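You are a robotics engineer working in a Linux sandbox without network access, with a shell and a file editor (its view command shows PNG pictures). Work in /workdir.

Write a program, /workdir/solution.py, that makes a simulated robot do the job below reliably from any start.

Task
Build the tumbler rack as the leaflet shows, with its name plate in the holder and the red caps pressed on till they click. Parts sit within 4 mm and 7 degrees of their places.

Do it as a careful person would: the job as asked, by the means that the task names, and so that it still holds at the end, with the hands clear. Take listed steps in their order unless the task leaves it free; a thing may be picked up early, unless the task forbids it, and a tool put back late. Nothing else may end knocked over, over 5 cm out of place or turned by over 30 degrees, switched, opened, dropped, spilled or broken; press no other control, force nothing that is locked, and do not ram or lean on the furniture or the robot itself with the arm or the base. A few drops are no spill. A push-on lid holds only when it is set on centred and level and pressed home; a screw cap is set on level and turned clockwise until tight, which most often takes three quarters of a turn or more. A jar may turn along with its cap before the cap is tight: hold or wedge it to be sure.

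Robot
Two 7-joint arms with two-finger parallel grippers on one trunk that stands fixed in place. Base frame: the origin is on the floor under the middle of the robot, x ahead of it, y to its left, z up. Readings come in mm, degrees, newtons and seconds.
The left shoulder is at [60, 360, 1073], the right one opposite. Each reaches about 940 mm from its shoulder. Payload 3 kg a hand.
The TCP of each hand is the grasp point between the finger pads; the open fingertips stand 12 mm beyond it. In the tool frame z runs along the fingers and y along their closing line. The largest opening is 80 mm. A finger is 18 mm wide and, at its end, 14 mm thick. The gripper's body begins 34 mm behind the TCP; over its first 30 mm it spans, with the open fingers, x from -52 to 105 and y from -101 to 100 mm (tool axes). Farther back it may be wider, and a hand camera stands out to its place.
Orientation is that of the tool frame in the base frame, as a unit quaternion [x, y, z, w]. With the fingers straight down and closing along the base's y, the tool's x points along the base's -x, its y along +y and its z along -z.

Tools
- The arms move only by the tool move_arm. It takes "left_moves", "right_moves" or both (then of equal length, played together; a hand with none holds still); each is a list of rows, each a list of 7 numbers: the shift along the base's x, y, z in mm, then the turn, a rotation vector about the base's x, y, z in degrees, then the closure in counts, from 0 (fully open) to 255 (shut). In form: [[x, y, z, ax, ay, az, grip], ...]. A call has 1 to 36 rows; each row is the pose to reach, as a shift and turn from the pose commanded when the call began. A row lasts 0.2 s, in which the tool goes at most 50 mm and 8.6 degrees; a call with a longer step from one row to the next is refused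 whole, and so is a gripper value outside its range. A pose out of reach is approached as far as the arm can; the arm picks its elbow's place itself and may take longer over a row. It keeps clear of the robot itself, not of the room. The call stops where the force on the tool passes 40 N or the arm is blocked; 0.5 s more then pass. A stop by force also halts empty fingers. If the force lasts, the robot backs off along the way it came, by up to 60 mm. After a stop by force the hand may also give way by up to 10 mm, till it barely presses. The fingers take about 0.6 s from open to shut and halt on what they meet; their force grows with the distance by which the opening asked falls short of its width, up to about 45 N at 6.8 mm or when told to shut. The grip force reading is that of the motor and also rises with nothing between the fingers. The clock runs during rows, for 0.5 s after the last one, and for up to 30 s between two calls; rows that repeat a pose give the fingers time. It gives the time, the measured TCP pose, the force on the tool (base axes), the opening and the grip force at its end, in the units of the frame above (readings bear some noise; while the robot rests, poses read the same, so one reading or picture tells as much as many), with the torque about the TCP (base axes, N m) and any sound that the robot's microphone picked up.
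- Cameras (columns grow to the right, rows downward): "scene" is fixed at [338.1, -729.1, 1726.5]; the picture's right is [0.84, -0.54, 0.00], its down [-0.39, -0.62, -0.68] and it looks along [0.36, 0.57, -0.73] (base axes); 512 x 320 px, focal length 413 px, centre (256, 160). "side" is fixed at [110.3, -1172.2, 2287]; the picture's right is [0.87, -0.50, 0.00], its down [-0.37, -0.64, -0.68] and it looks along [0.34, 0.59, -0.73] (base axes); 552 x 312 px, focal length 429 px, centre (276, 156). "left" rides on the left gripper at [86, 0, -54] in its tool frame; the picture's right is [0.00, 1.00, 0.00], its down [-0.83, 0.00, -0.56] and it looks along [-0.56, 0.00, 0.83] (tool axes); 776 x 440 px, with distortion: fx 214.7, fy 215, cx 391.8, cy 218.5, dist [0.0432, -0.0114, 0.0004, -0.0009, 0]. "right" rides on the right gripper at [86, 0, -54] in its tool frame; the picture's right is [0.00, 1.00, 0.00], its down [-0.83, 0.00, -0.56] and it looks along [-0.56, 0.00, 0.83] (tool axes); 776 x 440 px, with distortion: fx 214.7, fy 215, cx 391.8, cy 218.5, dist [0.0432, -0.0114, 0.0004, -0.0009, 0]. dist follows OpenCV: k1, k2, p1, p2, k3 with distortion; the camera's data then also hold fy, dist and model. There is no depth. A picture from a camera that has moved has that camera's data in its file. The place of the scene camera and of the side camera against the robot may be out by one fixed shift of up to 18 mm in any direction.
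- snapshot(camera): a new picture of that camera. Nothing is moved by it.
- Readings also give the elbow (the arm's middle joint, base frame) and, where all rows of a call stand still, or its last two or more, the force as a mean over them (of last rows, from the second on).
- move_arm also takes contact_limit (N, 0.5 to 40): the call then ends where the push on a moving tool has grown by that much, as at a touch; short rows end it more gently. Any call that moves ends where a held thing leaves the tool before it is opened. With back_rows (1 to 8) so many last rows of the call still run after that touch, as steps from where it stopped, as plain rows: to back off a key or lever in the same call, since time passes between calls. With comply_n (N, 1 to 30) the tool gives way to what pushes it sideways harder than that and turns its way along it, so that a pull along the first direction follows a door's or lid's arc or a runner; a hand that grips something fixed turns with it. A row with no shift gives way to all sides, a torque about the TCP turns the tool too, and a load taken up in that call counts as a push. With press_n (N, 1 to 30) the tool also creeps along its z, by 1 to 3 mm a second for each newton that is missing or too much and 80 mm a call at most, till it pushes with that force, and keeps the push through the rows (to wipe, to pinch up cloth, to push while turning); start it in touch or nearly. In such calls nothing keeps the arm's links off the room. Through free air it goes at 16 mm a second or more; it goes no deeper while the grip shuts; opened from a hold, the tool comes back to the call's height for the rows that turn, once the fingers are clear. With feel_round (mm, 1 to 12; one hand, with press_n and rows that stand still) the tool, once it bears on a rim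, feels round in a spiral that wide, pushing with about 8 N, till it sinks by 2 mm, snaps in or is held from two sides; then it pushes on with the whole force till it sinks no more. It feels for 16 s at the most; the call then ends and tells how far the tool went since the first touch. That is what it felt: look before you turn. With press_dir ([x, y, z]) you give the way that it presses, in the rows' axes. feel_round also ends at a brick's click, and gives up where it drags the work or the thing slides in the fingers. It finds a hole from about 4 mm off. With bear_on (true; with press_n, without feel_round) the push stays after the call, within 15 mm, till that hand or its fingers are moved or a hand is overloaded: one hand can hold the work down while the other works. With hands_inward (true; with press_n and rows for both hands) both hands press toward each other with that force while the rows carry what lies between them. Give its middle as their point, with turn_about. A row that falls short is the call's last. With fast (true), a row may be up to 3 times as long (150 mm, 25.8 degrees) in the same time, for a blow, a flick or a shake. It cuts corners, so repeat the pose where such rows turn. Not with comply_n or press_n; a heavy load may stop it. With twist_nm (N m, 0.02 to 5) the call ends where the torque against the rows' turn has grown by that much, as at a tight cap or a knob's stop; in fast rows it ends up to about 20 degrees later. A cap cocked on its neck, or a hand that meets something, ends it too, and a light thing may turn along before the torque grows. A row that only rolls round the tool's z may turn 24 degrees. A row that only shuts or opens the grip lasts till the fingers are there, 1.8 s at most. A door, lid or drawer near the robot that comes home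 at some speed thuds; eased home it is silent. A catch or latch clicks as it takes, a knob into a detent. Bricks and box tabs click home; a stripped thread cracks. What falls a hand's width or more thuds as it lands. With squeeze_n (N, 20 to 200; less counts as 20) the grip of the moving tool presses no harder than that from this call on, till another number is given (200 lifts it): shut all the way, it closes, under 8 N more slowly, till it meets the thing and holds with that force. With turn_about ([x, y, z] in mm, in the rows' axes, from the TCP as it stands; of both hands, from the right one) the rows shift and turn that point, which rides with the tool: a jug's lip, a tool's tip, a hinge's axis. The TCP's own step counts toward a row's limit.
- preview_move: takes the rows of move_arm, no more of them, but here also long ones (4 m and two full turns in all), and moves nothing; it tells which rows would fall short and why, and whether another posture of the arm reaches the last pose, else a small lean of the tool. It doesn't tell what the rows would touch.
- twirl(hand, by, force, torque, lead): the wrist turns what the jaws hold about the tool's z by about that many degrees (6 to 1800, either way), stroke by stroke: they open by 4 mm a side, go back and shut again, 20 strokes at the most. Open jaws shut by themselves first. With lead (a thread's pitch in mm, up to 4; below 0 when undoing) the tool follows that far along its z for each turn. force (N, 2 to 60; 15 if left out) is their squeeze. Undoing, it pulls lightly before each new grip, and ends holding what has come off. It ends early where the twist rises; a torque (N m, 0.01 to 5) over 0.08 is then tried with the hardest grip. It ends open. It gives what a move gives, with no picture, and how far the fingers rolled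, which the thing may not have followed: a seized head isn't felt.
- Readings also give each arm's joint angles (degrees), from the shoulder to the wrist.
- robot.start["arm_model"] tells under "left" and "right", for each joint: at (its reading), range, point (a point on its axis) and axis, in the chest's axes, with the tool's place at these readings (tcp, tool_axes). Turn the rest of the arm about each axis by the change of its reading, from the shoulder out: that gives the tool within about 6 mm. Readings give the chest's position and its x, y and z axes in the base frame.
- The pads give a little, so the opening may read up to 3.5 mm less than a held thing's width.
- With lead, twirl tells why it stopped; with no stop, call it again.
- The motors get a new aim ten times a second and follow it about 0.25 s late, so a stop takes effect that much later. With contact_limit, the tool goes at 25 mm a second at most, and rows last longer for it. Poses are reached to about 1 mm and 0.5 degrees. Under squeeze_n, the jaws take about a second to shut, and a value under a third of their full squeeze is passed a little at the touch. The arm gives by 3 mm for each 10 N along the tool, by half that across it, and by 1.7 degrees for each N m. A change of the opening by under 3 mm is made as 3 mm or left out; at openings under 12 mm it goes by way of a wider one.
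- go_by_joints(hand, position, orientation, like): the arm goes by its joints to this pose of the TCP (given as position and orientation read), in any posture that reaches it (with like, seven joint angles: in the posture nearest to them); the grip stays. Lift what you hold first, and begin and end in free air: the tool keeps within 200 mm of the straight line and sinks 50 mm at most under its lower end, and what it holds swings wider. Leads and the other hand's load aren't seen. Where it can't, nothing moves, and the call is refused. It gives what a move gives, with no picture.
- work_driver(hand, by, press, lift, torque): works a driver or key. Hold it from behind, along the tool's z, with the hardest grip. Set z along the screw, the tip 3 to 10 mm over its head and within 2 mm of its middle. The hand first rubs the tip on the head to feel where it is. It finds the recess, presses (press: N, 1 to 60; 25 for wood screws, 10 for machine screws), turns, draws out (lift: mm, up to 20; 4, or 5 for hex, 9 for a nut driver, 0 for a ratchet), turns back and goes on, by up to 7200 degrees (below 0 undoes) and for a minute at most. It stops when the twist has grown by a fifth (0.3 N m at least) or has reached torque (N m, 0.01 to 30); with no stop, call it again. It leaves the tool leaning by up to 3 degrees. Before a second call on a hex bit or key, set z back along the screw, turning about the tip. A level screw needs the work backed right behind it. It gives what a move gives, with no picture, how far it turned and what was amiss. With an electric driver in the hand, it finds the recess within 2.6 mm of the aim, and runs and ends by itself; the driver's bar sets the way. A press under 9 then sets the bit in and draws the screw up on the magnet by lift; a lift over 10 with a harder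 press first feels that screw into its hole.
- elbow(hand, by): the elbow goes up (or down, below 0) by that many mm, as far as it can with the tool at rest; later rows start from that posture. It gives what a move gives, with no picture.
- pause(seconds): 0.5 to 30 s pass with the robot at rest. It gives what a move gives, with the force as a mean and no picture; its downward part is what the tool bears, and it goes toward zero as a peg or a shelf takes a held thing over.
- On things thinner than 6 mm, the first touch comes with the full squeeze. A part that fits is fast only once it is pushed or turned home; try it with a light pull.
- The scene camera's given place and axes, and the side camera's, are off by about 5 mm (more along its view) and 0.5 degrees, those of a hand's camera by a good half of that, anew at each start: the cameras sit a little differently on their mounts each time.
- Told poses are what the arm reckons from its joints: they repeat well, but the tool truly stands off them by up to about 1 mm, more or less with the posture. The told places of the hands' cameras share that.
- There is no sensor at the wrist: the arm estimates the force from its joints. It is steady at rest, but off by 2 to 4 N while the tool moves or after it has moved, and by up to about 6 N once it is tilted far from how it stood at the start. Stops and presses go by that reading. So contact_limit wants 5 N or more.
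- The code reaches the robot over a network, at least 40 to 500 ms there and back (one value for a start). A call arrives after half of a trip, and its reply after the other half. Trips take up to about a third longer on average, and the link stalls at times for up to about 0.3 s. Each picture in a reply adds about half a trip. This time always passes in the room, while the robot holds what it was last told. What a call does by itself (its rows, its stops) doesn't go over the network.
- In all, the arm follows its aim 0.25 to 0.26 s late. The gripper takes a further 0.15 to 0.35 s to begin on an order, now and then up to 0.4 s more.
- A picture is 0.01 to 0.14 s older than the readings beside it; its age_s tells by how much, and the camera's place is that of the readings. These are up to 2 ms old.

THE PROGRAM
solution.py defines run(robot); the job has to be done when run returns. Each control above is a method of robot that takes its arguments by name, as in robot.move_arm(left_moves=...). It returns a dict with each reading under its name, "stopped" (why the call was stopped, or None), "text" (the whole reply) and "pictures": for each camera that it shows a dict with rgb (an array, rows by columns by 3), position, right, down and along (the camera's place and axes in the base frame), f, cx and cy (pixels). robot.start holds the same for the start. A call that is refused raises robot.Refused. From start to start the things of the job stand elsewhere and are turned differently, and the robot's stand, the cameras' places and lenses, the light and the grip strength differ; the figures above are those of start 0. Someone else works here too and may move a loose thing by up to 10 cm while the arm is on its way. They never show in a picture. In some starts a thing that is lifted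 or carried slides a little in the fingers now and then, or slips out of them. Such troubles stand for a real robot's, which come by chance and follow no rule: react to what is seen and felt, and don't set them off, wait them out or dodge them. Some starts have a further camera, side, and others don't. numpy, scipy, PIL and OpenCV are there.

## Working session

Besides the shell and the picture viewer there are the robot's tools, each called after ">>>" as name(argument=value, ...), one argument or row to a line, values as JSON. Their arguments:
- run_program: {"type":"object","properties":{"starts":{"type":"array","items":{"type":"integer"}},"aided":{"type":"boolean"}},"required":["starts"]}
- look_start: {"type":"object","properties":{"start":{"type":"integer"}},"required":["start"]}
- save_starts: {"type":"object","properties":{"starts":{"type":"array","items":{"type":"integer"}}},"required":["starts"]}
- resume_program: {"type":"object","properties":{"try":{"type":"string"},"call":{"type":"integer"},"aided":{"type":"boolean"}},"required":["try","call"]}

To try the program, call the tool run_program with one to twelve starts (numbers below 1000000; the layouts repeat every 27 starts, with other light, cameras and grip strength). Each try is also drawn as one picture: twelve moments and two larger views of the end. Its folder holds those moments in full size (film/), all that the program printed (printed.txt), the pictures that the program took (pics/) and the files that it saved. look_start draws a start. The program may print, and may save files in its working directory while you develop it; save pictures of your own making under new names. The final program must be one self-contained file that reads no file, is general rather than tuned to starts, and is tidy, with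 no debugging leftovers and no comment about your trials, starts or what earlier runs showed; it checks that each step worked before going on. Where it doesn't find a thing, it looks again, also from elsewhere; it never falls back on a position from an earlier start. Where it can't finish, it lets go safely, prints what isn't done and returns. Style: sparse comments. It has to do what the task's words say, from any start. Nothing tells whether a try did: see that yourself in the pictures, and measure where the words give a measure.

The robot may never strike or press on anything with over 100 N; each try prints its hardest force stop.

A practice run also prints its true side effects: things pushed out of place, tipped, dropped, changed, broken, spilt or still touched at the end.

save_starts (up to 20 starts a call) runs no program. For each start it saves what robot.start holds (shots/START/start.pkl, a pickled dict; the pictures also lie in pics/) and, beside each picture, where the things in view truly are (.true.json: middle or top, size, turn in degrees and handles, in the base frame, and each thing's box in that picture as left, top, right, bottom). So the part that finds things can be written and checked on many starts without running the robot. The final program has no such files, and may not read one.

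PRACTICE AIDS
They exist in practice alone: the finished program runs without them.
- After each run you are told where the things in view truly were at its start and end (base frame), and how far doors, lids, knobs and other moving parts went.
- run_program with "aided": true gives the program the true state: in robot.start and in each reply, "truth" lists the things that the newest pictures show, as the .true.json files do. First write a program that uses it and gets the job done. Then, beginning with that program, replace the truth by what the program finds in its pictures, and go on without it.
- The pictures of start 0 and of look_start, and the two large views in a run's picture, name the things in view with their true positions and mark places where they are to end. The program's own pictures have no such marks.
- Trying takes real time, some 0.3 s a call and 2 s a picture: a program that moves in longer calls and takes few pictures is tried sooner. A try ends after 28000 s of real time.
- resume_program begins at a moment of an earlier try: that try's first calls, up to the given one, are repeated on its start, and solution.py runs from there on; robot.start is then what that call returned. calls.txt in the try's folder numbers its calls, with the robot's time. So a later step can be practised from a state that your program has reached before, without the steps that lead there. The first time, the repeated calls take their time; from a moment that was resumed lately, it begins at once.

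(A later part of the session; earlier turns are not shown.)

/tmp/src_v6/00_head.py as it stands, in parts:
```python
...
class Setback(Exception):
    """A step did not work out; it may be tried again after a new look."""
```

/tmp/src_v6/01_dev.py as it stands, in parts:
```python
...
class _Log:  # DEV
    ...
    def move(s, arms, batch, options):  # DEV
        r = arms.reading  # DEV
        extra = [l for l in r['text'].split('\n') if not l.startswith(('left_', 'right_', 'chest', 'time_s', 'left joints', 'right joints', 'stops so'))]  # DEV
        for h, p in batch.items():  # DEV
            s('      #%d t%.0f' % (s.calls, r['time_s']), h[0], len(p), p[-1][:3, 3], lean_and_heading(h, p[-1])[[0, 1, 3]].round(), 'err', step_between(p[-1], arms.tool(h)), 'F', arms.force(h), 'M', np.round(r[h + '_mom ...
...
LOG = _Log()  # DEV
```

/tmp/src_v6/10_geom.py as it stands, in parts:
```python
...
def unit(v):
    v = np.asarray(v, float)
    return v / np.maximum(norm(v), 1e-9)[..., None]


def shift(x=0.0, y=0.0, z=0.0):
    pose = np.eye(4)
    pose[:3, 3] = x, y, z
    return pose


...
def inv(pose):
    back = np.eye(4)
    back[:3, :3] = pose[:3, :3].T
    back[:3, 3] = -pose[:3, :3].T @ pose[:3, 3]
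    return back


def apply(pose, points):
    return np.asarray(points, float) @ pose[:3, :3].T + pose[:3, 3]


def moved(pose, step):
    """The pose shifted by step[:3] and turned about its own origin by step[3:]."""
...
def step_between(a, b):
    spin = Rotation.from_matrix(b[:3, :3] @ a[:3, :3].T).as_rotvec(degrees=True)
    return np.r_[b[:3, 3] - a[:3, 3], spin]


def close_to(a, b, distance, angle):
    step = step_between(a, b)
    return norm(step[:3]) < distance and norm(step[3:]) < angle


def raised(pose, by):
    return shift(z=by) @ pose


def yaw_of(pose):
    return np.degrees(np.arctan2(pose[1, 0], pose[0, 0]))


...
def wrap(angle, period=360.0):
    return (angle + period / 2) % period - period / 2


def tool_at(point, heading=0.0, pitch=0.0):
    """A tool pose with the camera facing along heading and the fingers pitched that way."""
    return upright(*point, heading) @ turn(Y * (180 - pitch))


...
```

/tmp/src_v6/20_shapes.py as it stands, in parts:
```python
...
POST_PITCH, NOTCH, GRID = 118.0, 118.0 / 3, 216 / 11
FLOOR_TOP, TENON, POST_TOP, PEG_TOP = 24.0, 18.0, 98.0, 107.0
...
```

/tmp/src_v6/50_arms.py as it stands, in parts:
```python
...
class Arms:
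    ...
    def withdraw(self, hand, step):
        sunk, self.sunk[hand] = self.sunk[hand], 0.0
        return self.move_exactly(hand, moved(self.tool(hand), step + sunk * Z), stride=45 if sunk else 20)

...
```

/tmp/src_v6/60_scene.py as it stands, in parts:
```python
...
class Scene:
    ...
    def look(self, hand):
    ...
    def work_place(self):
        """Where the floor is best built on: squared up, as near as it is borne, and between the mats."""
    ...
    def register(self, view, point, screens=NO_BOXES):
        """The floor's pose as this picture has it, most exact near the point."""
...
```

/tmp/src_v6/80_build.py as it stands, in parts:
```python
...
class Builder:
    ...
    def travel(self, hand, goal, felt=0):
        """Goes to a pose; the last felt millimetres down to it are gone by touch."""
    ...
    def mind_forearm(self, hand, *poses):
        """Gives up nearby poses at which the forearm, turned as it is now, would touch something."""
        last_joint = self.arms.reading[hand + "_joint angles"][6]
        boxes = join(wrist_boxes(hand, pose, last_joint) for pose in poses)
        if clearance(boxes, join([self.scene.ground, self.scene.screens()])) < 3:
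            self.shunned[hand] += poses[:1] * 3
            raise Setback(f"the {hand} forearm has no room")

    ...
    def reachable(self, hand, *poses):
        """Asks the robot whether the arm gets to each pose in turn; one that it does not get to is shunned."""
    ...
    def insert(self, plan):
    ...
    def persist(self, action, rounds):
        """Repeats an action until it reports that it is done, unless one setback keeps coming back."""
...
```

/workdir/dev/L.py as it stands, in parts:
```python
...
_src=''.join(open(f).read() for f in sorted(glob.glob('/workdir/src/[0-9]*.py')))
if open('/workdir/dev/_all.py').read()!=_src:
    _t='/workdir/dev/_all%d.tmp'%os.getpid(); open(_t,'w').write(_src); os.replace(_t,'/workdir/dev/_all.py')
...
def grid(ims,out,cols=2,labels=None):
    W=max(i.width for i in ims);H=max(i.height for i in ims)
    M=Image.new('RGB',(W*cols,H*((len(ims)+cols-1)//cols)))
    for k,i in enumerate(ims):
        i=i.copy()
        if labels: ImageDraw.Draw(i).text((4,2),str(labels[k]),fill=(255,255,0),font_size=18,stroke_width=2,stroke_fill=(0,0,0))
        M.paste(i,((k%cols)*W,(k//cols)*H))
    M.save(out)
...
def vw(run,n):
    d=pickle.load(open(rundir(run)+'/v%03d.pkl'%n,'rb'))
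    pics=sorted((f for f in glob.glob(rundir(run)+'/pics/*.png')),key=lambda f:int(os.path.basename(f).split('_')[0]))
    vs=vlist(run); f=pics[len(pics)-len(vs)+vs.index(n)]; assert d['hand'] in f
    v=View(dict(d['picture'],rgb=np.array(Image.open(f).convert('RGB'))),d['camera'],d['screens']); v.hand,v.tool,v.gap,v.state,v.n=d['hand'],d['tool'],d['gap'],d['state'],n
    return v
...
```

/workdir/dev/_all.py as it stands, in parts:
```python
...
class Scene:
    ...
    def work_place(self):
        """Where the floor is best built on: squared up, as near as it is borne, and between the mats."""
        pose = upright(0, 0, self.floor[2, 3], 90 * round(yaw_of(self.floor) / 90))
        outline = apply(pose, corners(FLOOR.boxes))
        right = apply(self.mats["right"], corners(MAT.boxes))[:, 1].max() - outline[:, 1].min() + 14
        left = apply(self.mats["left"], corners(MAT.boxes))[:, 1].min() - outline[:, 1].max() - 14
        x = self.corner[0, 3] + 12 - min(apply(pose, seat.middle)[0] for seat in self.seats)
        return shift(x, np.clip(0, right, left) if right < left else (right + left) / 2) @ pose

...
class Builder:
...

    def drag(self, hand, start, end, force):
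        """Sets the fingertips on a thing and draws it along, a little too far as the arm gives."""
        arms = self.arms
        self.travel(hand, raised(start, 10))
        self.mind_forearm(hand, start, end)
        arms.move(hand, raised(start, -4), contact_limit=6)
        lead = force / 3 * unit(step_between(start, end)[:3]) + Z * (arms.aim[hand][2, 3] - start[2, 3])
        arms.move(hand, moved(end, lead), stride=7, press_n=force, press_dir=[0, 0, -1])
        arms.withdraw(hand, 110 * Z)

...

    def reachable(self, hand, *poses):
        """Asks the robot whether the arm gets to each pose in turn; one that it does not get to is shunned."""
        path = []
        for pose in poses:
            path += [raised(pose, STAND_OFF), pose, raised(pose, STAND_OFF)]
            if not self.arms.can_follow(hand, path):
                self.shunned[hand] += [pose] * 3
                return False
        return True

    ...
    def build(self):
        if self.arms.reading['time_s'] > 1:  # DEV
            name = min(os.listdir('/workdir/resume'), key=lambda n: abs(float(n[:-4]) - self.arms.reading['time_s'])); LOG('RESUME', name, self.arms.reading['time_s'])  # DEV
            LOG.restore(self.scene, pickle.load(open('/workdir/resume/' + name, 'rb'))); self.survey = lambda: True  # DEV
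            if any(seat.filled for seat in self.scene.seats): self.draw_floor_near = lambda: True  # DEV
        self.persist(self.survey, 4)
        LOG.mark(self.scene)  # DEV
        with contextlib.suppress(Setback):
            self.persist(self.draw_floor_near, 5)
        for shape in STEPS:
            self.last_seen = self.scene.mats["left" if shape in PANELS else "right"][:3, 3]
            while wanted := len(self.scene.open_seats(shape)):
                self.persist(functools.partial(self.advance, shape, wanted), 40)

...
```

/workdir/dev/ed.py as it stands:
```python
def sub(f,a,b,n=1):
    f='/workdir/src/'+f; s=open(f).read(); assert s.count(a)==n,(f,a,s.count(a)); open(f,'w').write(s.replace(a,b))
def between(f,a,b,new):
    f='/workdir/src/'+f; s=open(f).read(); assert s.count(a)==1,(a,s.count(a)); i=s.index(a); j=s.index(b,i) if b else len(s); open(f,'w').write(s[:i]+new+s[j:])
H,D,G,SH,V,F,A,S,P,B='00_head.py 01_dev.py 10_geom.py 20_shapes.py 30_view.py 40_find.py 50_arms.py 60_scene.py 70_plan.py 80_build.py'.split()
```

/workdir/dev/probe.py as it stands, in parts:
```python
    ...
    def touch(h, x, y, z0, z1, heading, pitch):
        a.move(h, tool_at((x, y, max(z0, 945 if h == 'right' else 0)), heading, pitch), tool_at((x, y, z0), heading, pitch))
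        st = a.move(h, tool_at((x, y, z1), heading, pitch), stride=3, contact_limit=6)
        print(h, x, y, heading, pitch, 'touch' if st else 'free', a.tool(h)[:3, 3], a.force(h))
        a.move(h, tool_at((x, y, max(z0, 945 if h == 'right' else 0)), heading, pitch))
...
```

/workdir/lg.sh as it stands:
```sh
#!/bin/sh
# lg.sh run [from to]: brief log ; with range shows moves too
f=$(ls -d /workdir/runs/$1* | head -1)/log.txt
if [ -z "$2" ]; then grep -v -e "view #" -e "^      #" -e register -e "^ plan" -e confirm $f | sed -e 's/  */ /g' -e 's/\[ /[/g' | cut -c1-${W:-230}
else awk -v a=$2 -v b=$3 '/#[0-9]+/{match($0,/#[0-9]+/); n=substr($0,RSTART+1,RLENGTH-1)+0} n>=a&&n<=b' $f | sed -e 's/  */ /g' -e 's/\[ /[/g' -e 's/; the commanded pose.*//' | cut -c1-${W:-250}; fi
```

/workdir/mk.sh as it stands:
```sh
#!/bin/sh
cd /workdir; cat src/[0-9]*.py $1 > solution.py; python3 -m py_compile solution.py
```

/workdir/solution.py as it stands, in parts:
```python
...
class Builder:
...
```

```bash
cd /workdir; cat > /tmp/e1.py <<'EOF'
import sys; sys.path.insert(0,'/workdir/dev')
from ed import *
between(B,'    def drag(self, hand, start, end, force):','    def reachable(self','''    def touch(self, hand, start, end):
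        """Sets the fingertips on a thing that is to be dragged."""
        self.travel(hand, raised(start, 10))
        self.mind_forearm(hand, start, end)
        self.arms.move(hand, raised(start, -4), contact_limit=6)

    def drag(self, hand, start, end, force):
        """Draws the touched thing along, a little too far as the arm gives; tells whether it got stuck."""
        arms = self.arms
        lead = force / 3 * unit(step_between(start, end)[:3]) + Z * (arms.aim[hand][2, 3] - start[2, 3])
        stopped = arms.move(hand, moved(end, lead), stride=7, press_n=force, press_dir=[0, 0, -1])
        arms.withdraw(hand, 110 * Z)
        return bool(stopped)

    def shove(self, plan):
        start, end = plan.part.pose @ plan.grasp.pose, plan.target @ plan.grasp.pose
        self.arms.opening[plan.hand] = 0
        self.touch(plan.hand, start, end)
        self.drag(plan.hand, start, end, 7)
        self.shunned[plan.hand].append(start)
        self.scene.loose.remove(plan.part)
        self.last_seen = apply(plan.target, plan.part.shape.middle)

    def draw_floor_near(self):
        """Slides the floor under the fingertips to where both arms reach all of it."""
        scene, arms = self.scene, self.arms
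        goal = scene.work_place()
        off = step_between(scene.floor, goal)
        LOG('floor off', off)  # DEV
        if off[0] > -10 and abs(off[1]) < 12 and abs(off[5]) < 7:
            return True
        hand = "left" if scene.floor[1, 3] > -30 else "right"
        spot = inv(goal) @ tool_at(goal[:3, 3] + [-2 * GRID, 0, FLOOR_TOP + 12])
        arms.opening[hand] = 4 * GRID - 10
        self.travel(hand, raised(scene.floor @ spot, 110))
        scene.register(scene.look(hand), scene.floor[:3, 3])
        start, end = scene.floor @ spot, scene.work_place() @ spot
        self.touch(hand, start, end)
        scene.register(scene.look(hand), start[:3, 3])
        if not close_to(scene.floor @ spot, start, 5, 4):
            raise Setback("the rack floor is no longer where it was")
        stuck = self.drag(hand, start, end, 10)
        scene.floor = end @ inv(spot)
        scene.register(scene.look(hand), scene.floor[:3, 3])
        return stuck

''')
sub(S,'''        return shift(x, np.clip(0, right, left) if right < left else (right + left) / 2) @ pose''','''        return shift(min(x, self.floor[0, 3]), np.clip(0, right, left) if right < left else (right + left) / 2) @ pose''')
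sub(B,"self.persist(self.draw_floor_near, 5)","self.persist(self.draw_floor_near, 6)")
EOF
python3 /tmp/e1.py; cat dev/survey_only.py dev/short.py; cat dev/t44.py dev/t45.py
```

```text
STEPS = ()
Builder.draw_floor_near = lambda self: True
Builder.finish = lambda self: None

STEPS = (POST, CAP)
from L import *
CASES=[('028_start9',32,(657,-208,773)),('028_start9',66,(657,-208,773)),('028_start11',60,(725,-192,778)),('028_start11',91,(725,-192,778)),('028_start16',35,(631,-171,773)),('028_start16',64,(631,-171,773)),('023_start39',41,(612,-135,751)),('023_start39',71,(655,-133,751)),('023_start39',336,(753,-206,751))]
if len(sys.argv)>1 and sys.argv[1]=='pic':
    out=[]
    for c in sys.argv[2:]:
        run,first,at=CASES[int(c)]; ns=[n for n in vlist(run) if n>=first]
        for n in ns[:3]:
            v=vw(run,n); sc=mkscene(v.state); e=sc.evidence(PLATE,v)[...,0]
            rgb=v.picture['rgb'].astype(float); rgb[e>0.3]=rgb[e>0.3]*.5+(0,128,0); z=abs(e)<=0.3; rgb[z]=rgb[z]*.7+(0,0,76)
            out.append(Image.fromarray(np.uint8(rgb)).rotate(180).resize((520,295)))
    grid(out,'../v/a.png',3); sys.exit()
for run,first,at in [CASES[int(c)] for c in sys.argv[1:]] or CASES:
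    ns=[n for n in vlist(run) if n>=first]
    for k,r in ((3,230),(5,330),(8,500)):
        vs=[vw(run,n) for n in ns[:k]]; sc=mkscene(vs[0].state); sc.loose=[p for p in sc.loose if p.shape is not PLATE]; LOG.file=open('/tmp/l%d.txt'%os.getpid(),'w'); t=time.time(); sc.find_scattered(PLATE,vs,np.array(at),r)
        print(run,first,k,'%.0fs'%(time.time()-t),[(p.middle-at).round() for p in sc.at_hand(PLATE)],' | '.join(l.strip()[:90] for l in open(LOG.file.name)),flush=True)
        if not sc.missing(PLATE): break
from L import *
CASES=[('028_start2',WALL,322,(600,20)),('028_start4',POST,189,(720,-104)),('028_start8',WALL,238,(660,150)),('028_start14',LOWER,261,(690,240)),
('025',UPPER,128,(709,-36)),('025',LOWER,50,(722,115)),('025',LOWER,76,(755,174)),('024',WALL,13,(769,64)),('024',WALL,74,(729,220)),('028_start16',PLATE,64,(631,-171))]
for run,sh,first,at in [CASES[int(c)] for c in sys.argv[1:]]:
    ns=[n for n in vlist(run) if n>=first]; sc=mkscene(vw(run,ns[0]).state)
    for k,r in ((3,230),(5,330),(8,500)):
        vs=[vw(run,n) for n in ns[:k]]; LOG.file=open('/tmp/l%d.txt'%os.getpid(),'w'); t=time.time()
        sc.follow_mats(vs); sc.forget_absent(vs); sc.find_in_stands(vs); sc.find_scattered(sh,vs,np.array(at),r)
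        if not sc.missing(sh):
            for later in STEPS[STEPS.index(sh)+1:]: sc.find_scattered(later,vs,np.array(at),r)
        print(run,first,k,'%.0fs'%(time.time()-t),[sc.missing(s) for s in STEPS],' | '.join(l.strip()[:120] for l in open(LOG.file.name) if 'found' in l or 'forget' in l),flush=True)
        if not sc.missing(sh): break
    t=time.time(); cost,p=cheapest(Planner(sc,sh,{h:[] for h in HANDS}).openings())
    print('    plan %.1f'%cost,p and (p.hand,p.part.middle.round(),'seat' if p.seat else 'HAND' if p.next_grasp else 'spot' if p.grasp.width else 'shove',p.grasp.pose[:3,3],p.grasp.width),'%.0fs'%(time.time()-t),flush=True)
```

```bash
cd /workdir; grep -n "def touch" -A8 src/80_build.py; grep -n "min(x, self.floor" src/60_scene.py; grep -n "draw_floor_near, " src/80_build.py
```

```text
144:    def touch(self, hand, start, end):
145-        """Sets the fingertips on a thing that is to be dragged."""
146-        self.travel(hand, raised(start, 10))
147-        self.mind_forearm(hand, start, end)
148-        self.arms.move(hand, raised(start, -4), contact_limit=6)
149-
150-    def drag(self, hand, start, end, force):
151-        """Draws the touched thing along, a little too far as the arm gives; tells whether it got stuck."""
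152-        arms = self.arms
103:        return shift(min(x, self.floor[0, 3]), np.clip(0, right, left) if right < left else (right + left) / 2) @ pose
449:            self.persist(self.draw_floor_near, 6)
```

```bash
cd /workdir; cat > dev/floor_only.py <<'EOF'

_adv = Builder.advance
def _stop(self, shape, wanted): raise SystemExit
Builder.advance = lambda self, shape, wanted: [setattr(s, 'filled', True) for s in self.scene.seats] and True
Builder.finish = lambda self: None
EOF
./mk.sh dev/floor_only.py; tail -8 solution.py
```

```text
        print(f"Giving up: {setback}.")
    finally:
        builder.finish()

_adv = Builder.advance
def _stop(self, shape, wanted): raise SystemExit
Builder.advance = lambda self, shape, wanted: [setattr(s, 'filled', True) for s in self.scene.seats] and True
Builder.finish = lambda self: None
```

>>> run_program(
  starts=[7,3,11,4,15,18,66,73],
)

```text
start 7: the program ran to its end; ended at 56 s after 28 calls; force stops 0; side effects: none; picture: runs/030_start7/film.png
truly, at the start (base frame, mm): rack floor middle [775.0, 25.0, 752.0], turned -90.0 degrees; corner post middle [859.0, -189.0, 803.0], turned -89.0 degrees; corner post middle [960.0, -307.0, 793.0], turned 101.0 degrees; corner post middle [826.0, -356.0, 801.0], turned 104.0 degrees; corner post middle [905.0, -393.0, 801.0], turned 162.0 degrees; rack wall middle [777.0, 457.0, 788.0], turned -3.0 degrees; rack wall middle [775.0, 426.0, 788.0], turned -3.0 degrees; rack wall middle [774.0, 395.0, 788.0], turned -3.0 degrees; rack wall middle [772.0, 364.0, 788.0], turned -3.0 degrees; lower divider middle [771.0, 333.0, 787.0], turned -3.0 degrees; upper divider middle [768.0, 271.0, 787.0], turned -3.0 degrees; lower divider middle [769.0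, 302.0, 787.0], turned -3.0 degrees; upper divider middle [766.0, 240.0, 787.0], turned -3.0 degrees; name plate middle [681.0, -285.0, 773.0], turned -89.0 degrees; post cap middle [803.0, -162.0, 755.0], turned 147.0 degrees; post cap middle [770.0, -252.0, 755.0], turned -89.0 degrees
truly, at the end (base frame, mm): rack floor middle [692.0, 2.0, 752.0], turned -89.0 degrees; corner post middle [859.0, -189.0, 803.0], turned -89.0 degrees; corner post middle [960.0, -307.0, 793.0], turned 101.0 degrees; corner post middle [826.0, -356.0, 801.0], turned 104.0 degrees; corner post middle [905.0, -393.0, 801.0], turned 162.0 degrees; rack wall middle [777.0, 457.0, 788.0], turned -3.0 degrees; rack wall middle [775.0, 426.0, 788.0], turned -3.0 degrees; rack wall middle [774.0, 395.0, 788.0], turned -3.0 degrees; rack wall middle [772.0, 364.0, 788.0], turned -3.0 degrees; lower divider middle [771.0, 333.0, 787.0], turned -3.0 degrees; upper divider middle [768.0, 271.0, 787.0], turned -3.0 degrees; lower divider middle [769.0, 302.0, 787.0], turned -3.0 degrees; upper divider middle [766.0, 240.0, 787.0], turned -3.0 degrees; name plate middle [681.0, -285.0, 773.0], turned -89.0 degrees; post cap middle [803.0, -162.0, 755.0], turned 147.0 degrees; post cap middle [770.0, -252.0, 755.0], turned -89.0 degrees

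start 3: the program ran to its end; ended at 49 s after 20 calls; force stops 0; side effects: none; picture: runs/030_start3/film.png
truly, at the start (base frame, mm): rack floor middle [775.0, 25.0, 752.0], turned -90.0 degrees; corner post middle [865.0, -192.0, 803.0], turned -90.0 degrees; corner post middle [943.0, -305.0, 793.0], turned -52.0 degrees; corner post middle [770.0, -314.0, 801.0], turned -63.0 degrees; corner post middle [920.0, -398.0, 801.0], turned 148.0 degrees; rack wall middle [768.0, 451.0, 788.0], turned 0.0 degrees; rack wall middle [768.0, 420.0, 788.0], turned 0.0 degrees; rack wall middle [768.0, 389.0, 788.0], turned 0.0 degrees; rack wall middle [768.0, 358.0, 788.0], turned 0.0 degrees; lower divider middle [768.0, 327.0, 787.0], turned 0.0 degrees; upper divider middle [768.0, 265.0, 787.0], turned 0.0 degrees; lower divider middle [768.0, 296.0, 787.0], turned 0.0 degrees; upper divider middle [768.0, 234.0, 787.0], turned 0.0 degrees; name plate middle [685.0, -285.0, 773.0], turned -90.0 degrees; post cap middle [804.0, -194.0, 755.0], turned -4.0 degrees; post cap middle [824.0, -265.0, 755.0], turned -98.0 degrees
truly, at the end (base frame, mm): rack floor middle [696.0, 2.0, 752.0], turned -87.0 degrees; corner post middle [865.0, -192.0, 803.0], turned -90.0 degrees; corner post middle [943.0, -305.0, 793.0], turned -52.0 degrees; corner post middle [770.0, -314.0, 801.0], turned -63.0 degrees; corner post middle [920.0, -398.0, 801.0], turned 148.0 degrees; rack wall middle [768.0, 451.0, 788.0], turned 0.0 degrees; rack wall middle [768.0, 420.0, 788.0], turned 0.0 degrees; rack wall middle [768.0, 389.0, 788.0], turned 0.0 degrees; rack wall middle [768.0, 358.0, 788.0], turned 0.0 degrees; lower divider middle [768.0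, 327.0, 787.0], turned 0.0 degrees; upper divider middle [768.0, 265.0, 787.0], turned 0.0 degrees; lower divider middle [768.0, 296.0, 787.0], turned 0.0 degrees; upper divider middle [768.0, 234.0, 787.0], turned 0.0 degrees; name plate middle [685.0, -285.0, 773.0], turned -90.0 degrees; post cap middle [804.0, -194.0, 755.0], turned -4.0 degrees; post cap middle [824.0, -265.0, 755.0], turned -98.0 degrees

start 11: the program ran to its end; ended at 63 s after 28 calls; force stops 0; side effects: none; picture: runs/030_start11/film.png
truly, at the start (base frame, mm): rack floor middle [776.0, 27.0, 752.0], turned 10.0 degrees; corner post middle [865.0, -192.0, 803.0], turned -90.0 degrees; corner post middle [942.0, -339.0, 793.0], turned -175.0 degrees; corner post middle [865.0, -316.0, 803.0], turned -90.0 degrees; corner post middle [865.0, -378.0, 803.0], turned -90.0 degrees; rack wall middle [778.0, 457.0, 788.0], turned -4.0 degrees; rack wall middle [776.0, 426.0, 788.0], turned -4.0 degrees; rack wall middle [774.0, 395.0, 788.0], turned -4.0 degrees; rack wall middle [772.0, 364.0, 788.0], turned -4.0 degrees; lower divider middle [770.0, 334.0, 787.0], turned -4.0 degrees; upper divider middle [766.0, 272.0, 787.0], turned -4.0 degrees; lower divider middle [768.0, 303.0, 787.0], turned -4.0 degrees; upper divider middle [764.0, 241.0, 787.0], turned -4.0 degrees; name plate middle [685.0, -285.0, 773.0], turned -90.0 degrees; post cap middle [794.0, -175.0, 755.0], turned -53.0 degrees; post cap middle [775.0, -254.0, 755.0], turned -90.0 degrees
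truly, at the end (base frame, mm): rack floor middle [674.0, 1.0, 752.0], turned 3.0 degrees; corner post middle [865.0, -192.0, 803.0], turned -90.0 degrees; corner post middle [942.0, -339.0, 793.0], turned -175.0 degrees; corner post middle [865.0, -316.0, 803.0], turned -90.0 degrees; corner post middle [865.0, -378.0, 803.0], turned -90.0 degrees; rack wall middle [778.0, 457.0, 788.0], turned -4.0 degrees; rack wall middle [776.0, 426.0, 788.0], turned -4.0 degrees; rack wall middle [774.0, 395.0, 788.0], turned -4.0 degrees; rack wall middle [772.0, 364.0, 788.0], turned -4.0 degrees; lower divider middle [770.0, 334.0, 787.0], turned -4.0 degrees; upper divider middle [766.0, 272.0, 787.0], turned -4.0 degrees; lower divider middle [768.0, 303.0, 787.0], turned -4.0 degrees; upper divider middle [764.0, 241.0, 787.0], turned -4.0 degrees; name plate middle [685.0, -285.0, 773.0], turned -90.0 degrees; post cap middle [794.0, -175.0, 755.0], turned -53.0 degrees; post cap middle [775.0, -254.0, 755.0], turned -90.0 degrees

start 4: the program ran to its end; ended at 54 s after 20 calls; force stops 0; side effects: none; picture: runs/030_start4/film.png
truly, at the start (base frame, mm): rack floor middle [774.0, 77.0, 752.0], turned -87.0 degrees; corner post middle [842.0, -173.0, 801.0], turned -155.0 degrees; corner post middle [882.0, -391.0, 793.0], turned 93.0 degrees; corner post middle [785.0, -171.0, 801.0], turned -25.0 degrees; corner post middle [842.0, -331.0, 801.0], turned -3.0 degrees; rack wall middle [775.0, 493.0, 788.0], turned 0.0 degrees; rack wall middle [775.0, 462.0, 788.0], turned 0.0 degrees; rack wall middle [775.0, 431.0, 788.0], turned 0.0 degrees; rack wall middle [775.0, 400.0, 788.0], turned 0.0 degrees; lower divider middle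 [775.0, 369.0, 787.0], turned 0.0 degrees; upper divider middle [775.0, 307.0, 787.0], turned 0.0 degrees; lower divider middle [775.0, 338.0, 787.0], turned 0.0 degrees; upper divider middle [775.0, 276.0, 787.0], turned 0.0 degrees; name plate middle [700.0, -226.0, 773.0], turned -90.0 degrees; post cap middle [819.0, -112.0, 755.0], turned -59.0 degrees; post cap middle [928.0, -298.0, 755.0], turned 167.0 degrees
truly, at the end (base frame, mm): rack floor middle [697.0, 55.0, 752.0], turned -89.0 degrees; corner post middle [842.0, -173.0, 801.0], turned -155.0 degrees; corner post middle [882.0, -391.0, 793.0], turned 93.0 degrees; corner post middle [785.0, -171.0, 801.0], turned -25.0 degrees; corner post middle [842.0, -331.0, 801.0], turned -3.0 degrees; rack wall middle [775.0, 493.0, 788.0], turned 0.0 degrees; rack wall middle [775.0, 462.0, 788.0], turned 0.0 degrees; rack wall middle [775.0, 431.0, 788.0], turned 0.0 degrees; rack wall middle [775.0, 400.0, 788.0], turned 0.0 degrees; lower divider middle [775.0, 369.0, 787.0], turned 0.0 degrees; upper divider middle [775.0, 307.0, 787.0], turned 0.0 degrees; lower divider middle [775.0, 338.0, 787.0], turned 0.0 degrees; upper divider middle [775.0, 276.0, 787.0], turned 0.0 degrees; name plate middle [700.0, -226.0, 773.0], turned -90.0 degrees; post cap middle [819.0, -112.0, 755.0], turned -59.0 degrees; post cap middle [928.0, -298.0, 755.0], turned 167.0 degrees

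start 15: the program ran to its end; ended at 63 s after 36 calls; force stops 0; side effects: none; picture: runs/030_start15/film.png
truly, at the start (base frame, mm): rack floor middle [776.0, 31.0, 752.0], turned -87.0 degrees; corner post middle [865.0, -192.0, 803.0], turned -90.0 degrees; corner post middle [804.0, -431.0, 793.0], turned 63.0 degrees; corner post middle [780.0, -370.0, 801.0], turned 136.0 degrees; corner post middle [940.0, -363.0, 793.0], turned 158.0 degrees; rack wall middle [777.0, 452.0, 788.0], turned -4.0 degrees; rack wall middle [775.0, 422.0, 788.0], turned -4.0 degrees; rack wall middle [773.0, 391.0, 788.0], turned -4.0 degrees; rack wall middle [770.0, 360.0, 788.0], turned -4.0 degrees; lower divider middle [768.0, 329.0, 787.0], turned -4.0 degrees; upper divider middle [763.0, 267.0, 787.0], turned -4.0 degrees; lower divider middle [766.0, 298.0, 787.0], turned -4.0 degrees; upper divider middle [761.0, 236.0, 787.0], turned -4.0 degrees; name plate middle [685.0, -285.0, 773.0], turned -90.0 degrees; post cap middle [766.0, -173.0, 755.0], turned 135.0 degrees; post cap middle [775.0, -254.0, 755.0], turned -90.0 degrees
truly, at the end (base frame, mm): rack floor middle [698.0, 5.0, 752.0], turned -86.0 degrees; corner post middle [865.0, -192.0, 803.0], turned -90.0 degrees; corner post middle [804.0, -431.0, 793.0], turned 63.0 degrees; corner post middle [780.0, -370.0, 801.0], turned 136.0 degrees; corner post middle [940.0, -363.0, 793.0], turned 158.0 degrees; rack wall middle [777.0, 452.0, 788.0], turned -4.0 degrees; rack wall middle [775.0, 422.0, 788.0], turned -4.0 degrees; rack wall middle [773.0, 391.0, 788.0], turned -4.0 degrees; rack wall middle [770.0, 360.0, 788.0], turned -4.0 degrees; lower divider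 middle [768.0, 329.0, 787.0], turned -4.0 degrees; upper divider middle [763.0, 267.0, 787.0], turned -4.0 degrees; lower divider middle [766.0, 298.0, 787.0], turned -4.0 degrees; upper divider middle [761.0, 236.0, 787.0], turned -4.0 degrees; name plate middle [685.0, -285.0, 773.0], turned -90.0 degrees; post cap middle [766.0, -173.0, 755.0], turned 135.0 degrees; post cap middle [775.0, -254.0, 755.0], turned -90.0 degrees

start 18: the program ran to its end; ended at 50 s after 20 calls; force stops 0; side effects: none; picture: runs/030_start18/film.png
truly, at the start (base frame, mm): rack floor middle [720.0, -19.0, 752.0], turned 78.0 degrees; corner post middle [921.0, -369.0, 801.0], turned 171.0 degrees; corner post middle [820.0, -263.0, 801.0], turned 118.0 degrees; corner post middle [770.0, -213.0, 801.0], turned 22.0 degrees; corner post middle [826.0, -422.0, 801.0], turned 113.0 degrees; rack wall middle [790.0, 413.0, 788.0], turned -5.0 degrees; rack wall middle [787.0, 382.0, 788.0], turned -5.0 degrees; rack wall middle [785.0, 351.0, 788.0], turned -5.0 degrees; rack wall middle [782.0, 320.0, 788.0], turned -5.0 degrees; lower divider middle [779.0, 289.0, 787.0], turned -5.0 degrees; upper divider middle [774.0, 227.0, 787.0], turned -5.0 degrees; lower divider middle [777.0, 258.0, 787.0], turned -5.0 degrees; upper divider middle [771.0, 196.0, 787.0], turned -5.0 degrees; name plate middle [685.0, -335.0, 773.0], turned -90.0 degrees; post cap middle [913.0, -445.0, 755.0], turned -78.0 degrees; post cap middle [782.0, -362.0, 755.0], turned 2.0 degrees
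truly, at the end (base frame, mm): rack floor middle [678.0, -3.0, 752.0], turned 86.0 degrees; corner post middle [921.0, -369.0, 801.0], turned 171.0 degrees; corner post middle [820.0, -263.0, 801.0], turned 118.0 degrees; corner post middle [770.0, -213.0, 801.0], turned 22.0 degrees; corner post middle [826.0, -422.0, 801.0], turned 113.0 degrees; rack wall middle [790.0, 413.0, 788.0], turned -5.0 degrees; rack wall middle [787.0, 382.0, 788.0], turned -5.0 degrees; rack wall middle [785.0, 351.0, 788.0], turned -5.0 degrees; rack wall middle [782.0, 320.0, 788.0], turned -5.0 degrees; lower divider middle [779.0, 289.0, 787.0], turned -5.0 degrees; upper divider middle [774.0, 227.0, 787.0], turned -5.0 degrees; lower divider middle [777.0, 258.0, 787.0], turned -5.0 degrees; upper divider middle [771.0, 196.0, 787.0], turned -5.0 degrees; name plate middle [685.0, -335.0, 773.0], turned -90.0 degrees; post cap middle [913.0, -445.0, 755.0], turned -78.0 degrees; post cap middle [782.0, -362.0, 755.0], turned 2.0 degrees

start 66: the program ran to its end; ended at 66 s after 27 calls; force stops 1, the hardest at 40 N; side effects: none; picture: runs/030_start66/film.png
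truly, at the start (base frame, mm): rack floor middle [771.0, 72.0, 752.0], turned -81.0 degrees; corner post middle [811.0, -155.0, 801.0], turned 129.0 degrees; corner post middle [838.0, -387.0, 793.0], turned -51.0 degrees; corner post middle [766.0, -397.0, 793.0], turned -61.0 degrees; corner post middle [824.0, -296.0, 801.0], turned 41.0 degrees; rack wall middle [769.0, 505.0, 788.0], turned 0.0 degrees; rack wall middle [769.0, 474.0, 788.0], turned 0.0 degrees; rack wall middle [769.0, 443.0, 788.0], turned 0.0 degrees; rack wall middle [769.0, 412.0, 788.0], turned 0.0 degrees; lower divider middle [769.0, 381.0, 787.0], turned 0.0 degrees; upper divider middle [769.0, 319.0, 787.0], turned 0.0 degrees; lower divider middle [769.0, 350.0, 787.0], turned 0.0 degrees; upper divider middle [769.0, 288.0, 787.0], turned 0.0 degrees; name plate middle [685.0, -235.0, 773.0], turned -90.0 degrees; post cap middle [922.0, -266.0, 755.0], turned -92.0 degrees; post cap middle [762.0, -251.0, 755.0], turned 177.0 degrees
truly, at the end (base frame, mm): rack floor middle [700.0, 89.0, 752.0], turned -80.0 degrees; corner post middle [811.0, -155.0, 801.0], turned 129.0 degrees; corner post middle [838.0, -387.0, 793.0], turned -51.0 degrees; corner post middle [766.0, -397.0, 793.0], turned -61.0 degrees; corner post middle [824.0, -296.0, 801.0], turned 41.0 degrees; rack wall middle [769.0, 505.0, 788.0], turned 0.0 degrees; rack wall middle [769.0, 474.0, 788.0], turned 0.0 degrees; rack wall middle [769.0, 443.0, 788.0], turned 0.0 degrees; rack wall middle [769.0, 412.0, 788.0], turned 0.0 degrees; lower divider middle [769.0, 381.0, 787.0], turned 0.0 degrees; upper divider middle [769.0, 319.0, 787.0], turned 0.0 degrees; lower divider middle [769.0, 350.0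, 787.0], turned 0.0 degrees; upper divider middle [769.0, 288.0, 787.0], turned 0.0 degrees; name plate middle [685.0, -235.0, 773.0], turned -90.0 degrees; post cap middle [922.0, -266.0, 755.0], turned -92.0 degrees; post cap middle [762.0, -251.0, 755.0], turned 177.0 degrees
Setback: the rack floor is no longer where it was.

start 73: the program ran to its end; ended at 56 s after 28 calls; force stops 0; side effects: none; picture: runs/030_start73/film.png
truly, at the start (base frame, mm): rack floor middle [776.0, 87.0, 752.0], turned -79.0 degrees; corner post middle [932.0, -281.0, 801.0], turned -13.0 degrees; corner post middle [849.0, -386.0, 793.0], turned 75.0 degrees; corner post middle [837.0, -204.0, 801.0], turned 173.0 degrees; corner post middle [876.0, -335.0, 803.0], turned -91.0 degrees; rack wall middle [768.0, 513.0, 788.0], turned 0.0 degrees; rack wall middle [768.0, 482.0, 788.0], turned 0.0 degrees; rack wall middle [768.0, 451.0, 788.0], turned 0.0 degrees; rack wall middle [768.0, 420.0, 788.0], turned 0.0 degrees; lower divider middle [767.0, 389.0, 787.0], turned 0.0 degrees; upper divider middle [767.0, 327.0, 787.0], turned 0.0 degrees; lower divider middle [767.0, 358.0, 787.0], turned 0.0 degrees; upper divider middle [766.0, 296.0, 787.0], turned 0.0 degrees; name plate middle [698.0, -238.0, 773.0], turned -91.0 degrees; post cap middle [929.0, -365.0, 755.0], turned -71.0 degrees; post cap middle [788.0, -209.0, 755.0], turned -91.0 degrees
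truly, at the end (base frame, mm): rack floor middle [697.0, 45.0, 752.0], turned -88.0 degrees; corner post middle [932.0, -281.0, 801.0], turned -13.0 degrees; corner post middle [849.0, -386.0, 793.0], turned 75.0 degrees; corner post middle [837.0, -204.0, 801.0], turned 173.0 degrees; corner post middle [876.0, -335.0, 803.0], turned -91.0 degrees; rack wall middle [768.0, 513.0, 788.0], turned 0.0 degrees; rack wall middle [768.0, 482.0, 788.0], turned 0.0 degrees; rack wall middle [768.0, 451.0, 788.0], turned 0.0 degrees; rack wall middle [768.0, 420.0, 788.0], turned 0.0 degrees; lower divider middle [767.0, 389.0, 787.0], turned 0.0 degrees; upper divider middle [767.0, 327.0, 787.0], turned 0.0 degrees; lower divider middle [767.0, 358.0, 787.0], turned 0.0 degrees; upper divider middle [766.0, 296.0, 787.0], turned 0.0 degrees; name plate middle [698.0, -238.0, 773.0], turned -91.0 degrees; post cap middle [929.0, -365.0, 755.0], turned -71.0 degrees; post cap middle [788.0, -209.0, 755.0], turned -91.0 degrees
```

```bash
cd /workdir; for r in runs/030*; do echo $r; grep -e "floor off" -e register -e SETBACK $r/log.txt | sed -e 's/  */ /g' | cut -c1-90 | paste -sd'|' | cut -c1-900; done; W=240 ./lg.sh 030_start66 13 28
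```

```text
runs/030_start11
floor off [-101.2 -26.6 0. 0. 0. -10.3]| register left 0.84 0.62 668 [ 0.3 -0.3 0.6 -0.1 0. -0.1]| register left 0.73 0.62 410 [ 0.3 0.4 0.3 0. -0. 0.1]| register left 0.86 0.52 663 [12.9 4.5 0.1 -0. -0.1 6.2]|floor off [-12.9 -4.5 0. 0. 0. -6.2]| register left 0.84 0.62 668 [-0. 0. 0.5 -0. -0.1 0. ]| register left 0.72 0.62 419 [ 0.4 -0.1 0.4 -0.1 -0.1 -0. ]| register left 0.85 0.62 663 [ 0.1 1.1 0.2 -0. -0.1 3. ]|floor off [-0.1 -1.1 0. 0. 0. -3. ]
runs/030_start15
floor off [-85. -31.5 0. 0. 0. -3.2]| register left 0.86 0.62 657 [-0.4 -0.1 1.1 0.1 0.1 0. ]| register left 0.79 0.62 357 [0.1 0.2 0.3 0.2 0.1 0. ]| register left 0.86 0.62 654 [20.5 11.3 0.8 0. 0.1 4.1]|floor off [-20.5 -11.3 0. 0. 0. -4.1]| register left 0.84 0.62 658 [ 0.1 0.5 0.4 0.1 0.1 -0. ]| register left 0.79 0.62 349 [ 0. -0.5 0. 0.1 0. -0. ]| register left 0.85 0.52 655 [10.1 7.3 0.8 0.1 0.1 3.5]|floor off [-10.1 -7.3 0. 0. 0. -3.5]| register left 0.84 0.62 661 [-0. 0.1 0.8 0.1 0.1 -0.1]| register left 0.80 0.62 359 [-0.1 -0.5 0.2 0.1 0.1 0. ]| register left 0.85 0.62 657 [ 6.5 5.6 -0.4 0.1 0.2 3.8]|floor off [-6.5 -5.6 0. 0. 0. -3.8]
runs/030_start18
floor off [-38.8 17.4 0. 0. 0. 11.8]| register left 0.87 0.62 650 [ 0.1 -0.8 0.5 0.1 -0. -0.1]| register left 0.79 0.62 324 [-0. -0.1 0.2 0.1 -0.1 0. ]| register left 0.87 0.62 654 [-3.3 -2.7 0.4 0.1 -0. -3.6]|floor off [0. 2.7 0. 0. 0. 3.6]
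runs/030_start3
floor off [-85.3 -24.7 0. 0. 0. 0. ]| register left 0.83 0.62 653 [-0.6 0. 0.8 0. 0. -0. ]| register left 0.72 0.62 361 [ 0.2 -0.5 -0. 0.1 -0. -0. ]| register left 0.85 0.62 651 [6.1 3.1 0.2 0.1 0. 2.7]|floor off [-6.1 -3.1 0. 0. 0. -2.7]
runs/030_start4
floor off [-85.3 -24.7 0. 0. 0. -3.1]| register left 0.84 0.62 652 [-0.9 -0.1 0.5 0. 0.1 -0. ]| register left 0.77 0.62 339 [ 0.5 0.2 -0.4 0.1 0. 0. ]| register left 0.86 0.42 650 [ 7.7 3. -0.1 -0. 0.2 1.1]|floor off [-7.7 -3. 0. 0. 0. -1.1]
runs/030_start66
floor off [-82. -30.6 0. 0. 0. -9.4]| register left 0.82 0.62 668 [-0.8 -0.3 0.4 -0. 0.2 -0. ]| register left 0.76 0.52 351 [-70.9 19.2 0.2 0.1 0.1 0.7]|SETBACK the rack floor is no longer where it was |floor off [-10.3 -49.5 0. 0. 0. -10.1]| register left 0.82 0.62 670 [ 0.3 -1.3 0.5 0. 0.1 -0.1]| register left 0.79 0.62 409 [-0. 0. 0. 0. 0.1 -0. ]| register left 0.83 0.52 675 [10.6 48.5 0.8 0.1 0.1 9.9]
runs/030_start7
floor off [-85.9 -24.1 0. 0. 0. 0. ]| register left 0.82 0.62 665 [-0.3 0.3 -0.1 0. 0.1 0.1]| register left 0.75 0.62 363 [ 0.3 -0.1 -0.1 0.1 0.2 0. ]| register left 0.85 0.62 653 [11.5 4. 0.2 0.1 0.2 0.7]|floor off [-11.5 -4. 0. 0. 0. -0.7]| register left 0.84 0.62 664 [-0.1 -0.1 0.2 0.1 0.2 -0. ]| register left 0.76 0.62 364 [ 0.6 -0. -0.2 0. 0.2 0.1]| register left 0.84 0.62 662 [3. 1.8 0.5 0.1 0.2 0.7]|floor off [-3. -1.8 0. 0. 0. -0.7]
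runs/030_start73
floor off [-86.7 -46.6 0. 0. 0. -11. ]| register left 0.83 0.62 657 [ 0.2 -0.7 0.6 -0.1 0. 0. ]| register left 0.75 0.62 349 [ 0.1 0.3 -0.4 -0. 0. -0. ]| register left 0.85 0.62 647 [19.2 7.1 0.4 0. 0.1 3.2]|floor off [-19.2 -7.1 0. 0. 0. -3.2]| register left 0.83 0.62 652 [0.2 0.3 0. 0. 0.1 0.1]| register left 0.74 0.62 348 [ 1.2 -0.2 -0.4 -0. 0.1 -0. ]| register left 0.85 0.62 650 [ 7.3 3.4 -0.5 -0. 0.2 2.1]|floor off [-7.3 -3.4 0. 0. 0. -2.1]
 #13 t47 l 8 [739.3 66.5 886. ] [0. -0. 9.] err [-0.7 -0.1 0.2 0.1 0.2 -0. ] F [-0.6 -0.4 1. ] M gap 67.90 q [10 48 18 76 -16 59 41] 
 view #14 left
 register left 0.82 0.62 668 [-0.8 -0.3 0.4 -0. 0.2 -0. ]
 #15 t49 l 4 [738.4 66.3 786. ] [0. -0. 9.] err [-0.1 0.4 0.5 0.1 0. 0. ] F [0.4 0.1 0.2] M gap 67.90 q [12 57 16 75 -17 50 41] 
 #16 t51 l 1 [738.4 66.3 772. ] [0. -0. 9.] err [0.4 0.7 4.5 0.1 0. 0. ] F [-0.3 0.2 1.4] M [-0.07, 0.15, 0.11] gap 67.90 q [12 58 15 74 -17 50 41] {'contact_limit': 6} stopped in row 1 (left hand): the force on the tool changed by as much 
 view #17 left
 register left 0.76 0.52 351 [-70.9 19.2 0.2 0.1 0.1 0.7]
SETBACK the rack floor is no longer where it was 
 #18 t54 l 1 [738.8 67. 776.5] [0. 0. 9.] err [0. -0.2 0. 0. -0. 0. ] F [-0.6 -0.1 1. ] M gap 80.00 q [12 58 15 74 -17 50 41] 
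 #19 t56 l 4 [738.8 66.7 841.5] [0. 0. 9.] err [-0.3 -0.3 0.1 0. 0. 0. ] F [0.7 0.1 -0.8] M gap 80.00 q [12 51 16 77 -16 54 41] 
floor off [-10.3 -49.5 0. 0. 0. -10.1]
 #20 t58 l 6 [667.7 84.9 886. ] [0. -0. 10.] err [0.4 -0.2 -0.2 0. -0.2 -0.2] F [-0.9 1.4 0.3] M gap 67.90 q [8 34 18 100 -14 48 43] 
 view #21 left
 register left 0.82 0.62 670 [0.3 -1.3 0.5 0. 0.1 -0.1]
 #22 t60 l 4 [667.9 83.7 786. ] [0. -0. 10.] err [-0.6 -0.6 0.2 0. -0.2 -0.2] F [-0.8 0.6 0.7] M gap 67.90 q [11 45 15 98 -16 39 44] 
 #23 t62 l 1 [667.9 83.7 772. ] [0. -0. 10.] err [0.2 -0.5 4.3 0. -0.2 -0.1] F [-0.5 1.8 0.6] M [-0.2, 0.12, 0.15] gap 67.90 q [11 46 14 97 -17 38 44] {'contact_limit': 6} stopped in row 1 (left hand): the force on the tool changed by as mu
 view #24 left
 register left 0.79 0.62 409 [-0. 0. 0. 0. 0.1 -0. ]
 #25 t64 l 7 [655.9 39.1 776.3] [0. -0. 0.] err [11.8 40.6 0.1 -0. 0.2 9.1] F [-1.4 1. 0.8] M [-0.19, 0.04, 0.05] gap 67.90 q [12 46 14 97 -17 39 44] {'press_n': 10, 'press_dir': [0, 0, -1]} stopped in row 3 (left hand): the force on the to
 #26 t66 l 3 [667.7 79.7 893. ] [-0. 0. 9.] err [0.3 0.4 0.5 0.1 -0.1 -0. ] F [-0.8 0.6 0.3] M gap 67.90 q [10 34 17 99 -13 49 42] 
 view #27 left
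 register left 0.83 0.52 675 [10.6 48.5 0.8 0.1 0.1 9.9]
```

```bash
cd /workdir; grep "#25 " runs/030_start66/log.txt | cut -c150-700; ls runs/030_start66/film; cd dev; python3 -c "
from L import *
ims=[Image.fromarray(vw('030_start66',n).picture['rgb']).rotate(180) for n in (14,17,21,27)]
grid(ims,'../v/a.png',2,[14,17,21,27])"; grep -n "^25 " ../runs/030_start66/calls.txt | cut -c1-600
```

```text
  14  97 -17  39  44] {'press_n': 10, 'press_dir': [0, 0, -1]} stopped in row 3 (left hand): the force on the tool passed its limit at 40 N (the readings are from after the stop); the commanded pose is now the measured one
00_0s.png
01_8s.png
02_8s.png
03_13s.png
04_47s.png
05_47s.png
06_54s.png
07_54s.png
08_60s.png
09_66s.png
10_66s.png
11_66s.png
25:25 63.9 s move_arm
```

View /workdir/v/a.png

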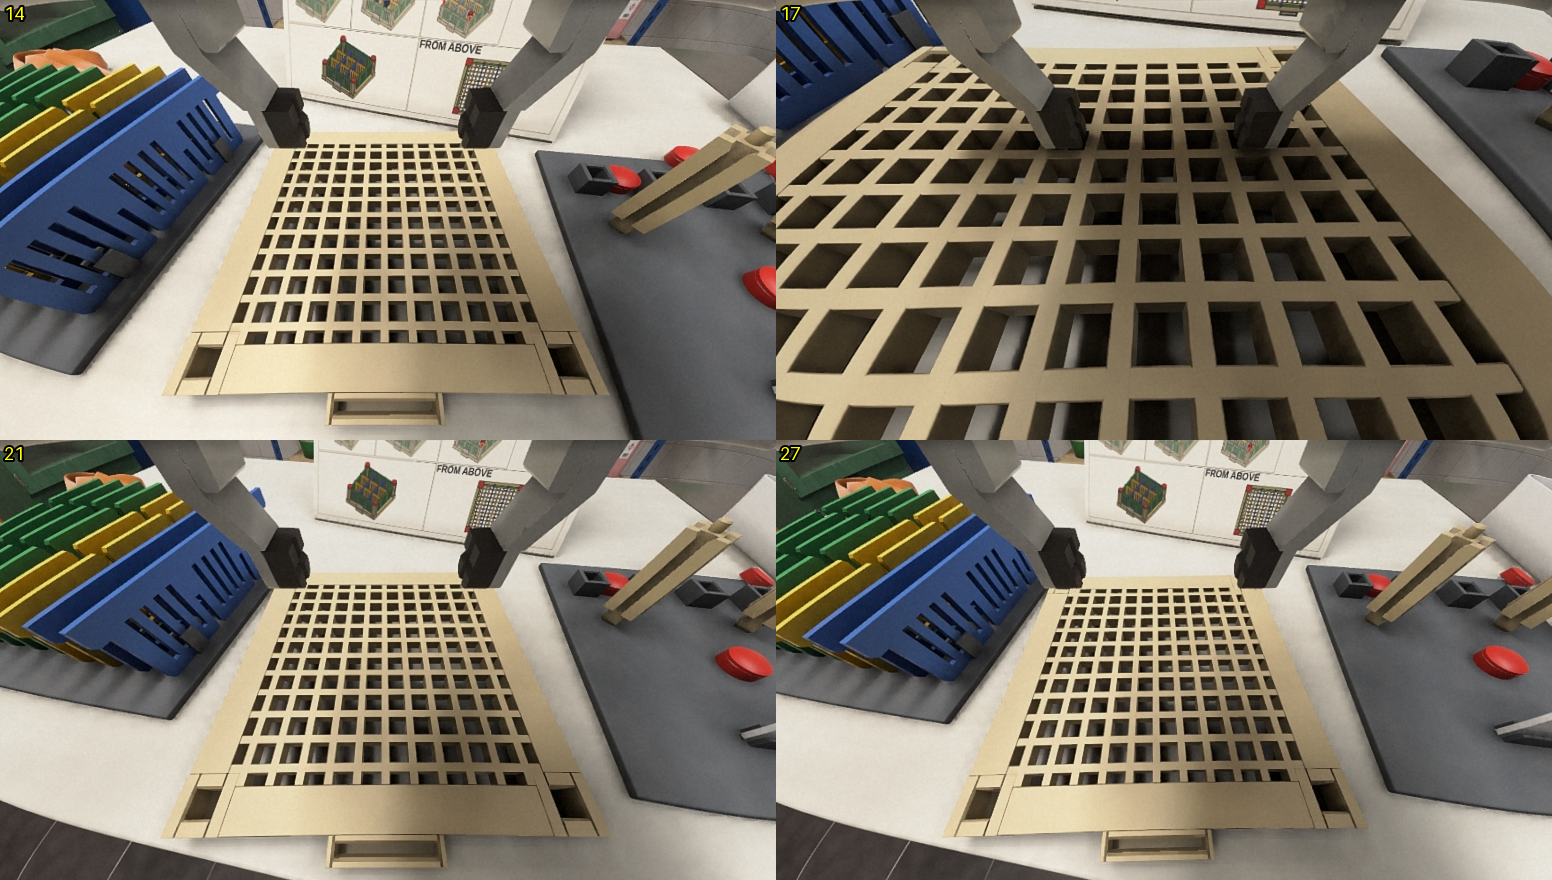

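```bash
cd /workdir; cat > dev/dragtest.py <<'EOF'

def _build(self):
    self.persist(self.survey, 4)
    self.persist(self.draw_floor_near, 6)
    scene, arms = self.scene, self.arms
    home = scene.floor.copy()
    for hand, force, steps in (("left", 10, [(30, 0), (0, 30), (0, -30), (-30, 0)]), ("right", 10, [(30, 0), (0, 30), (0, -30), (-30, 0)]),
                               ("left", 6, [(30, 0), (0, 30), (0, -30), (-30, 0)])):
        at = np.zeros(2)
        for step in steps:
            at += step
            goal = shift(*at) @ home
            spot = inv(goal) @ tool_at(goal[:3, 3] + [-2 * GRID, 0, FLOOR_TOP + 12], wrap(yaw_of(goal), 90))
            arms.opening[hand] = 4 * GRID - 10
            self.travel(hand, raised(scene.floor @ spot, 110))
            start, end = scene.floor @ spot, goal @ spot
            before = scene.floor.copy()
            self.touch(hand, start, end)
            stuck = self.drag(hand, start, end, force)
            scene.floor = goal
            scene.register(scene.look(hand), scene.floor[:3, 3])
            LOG('DRAG', hand, force, step_between(before, goal)[[0, 1, 5]], 'went', step_between(before, scene.floor)[[0, 1, 5]], stuck)
Builder.build = _build
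Builder.finish = lambda self: None
EOF
./mk.sh dev/dragtest.py
```

```text
(no output)
```

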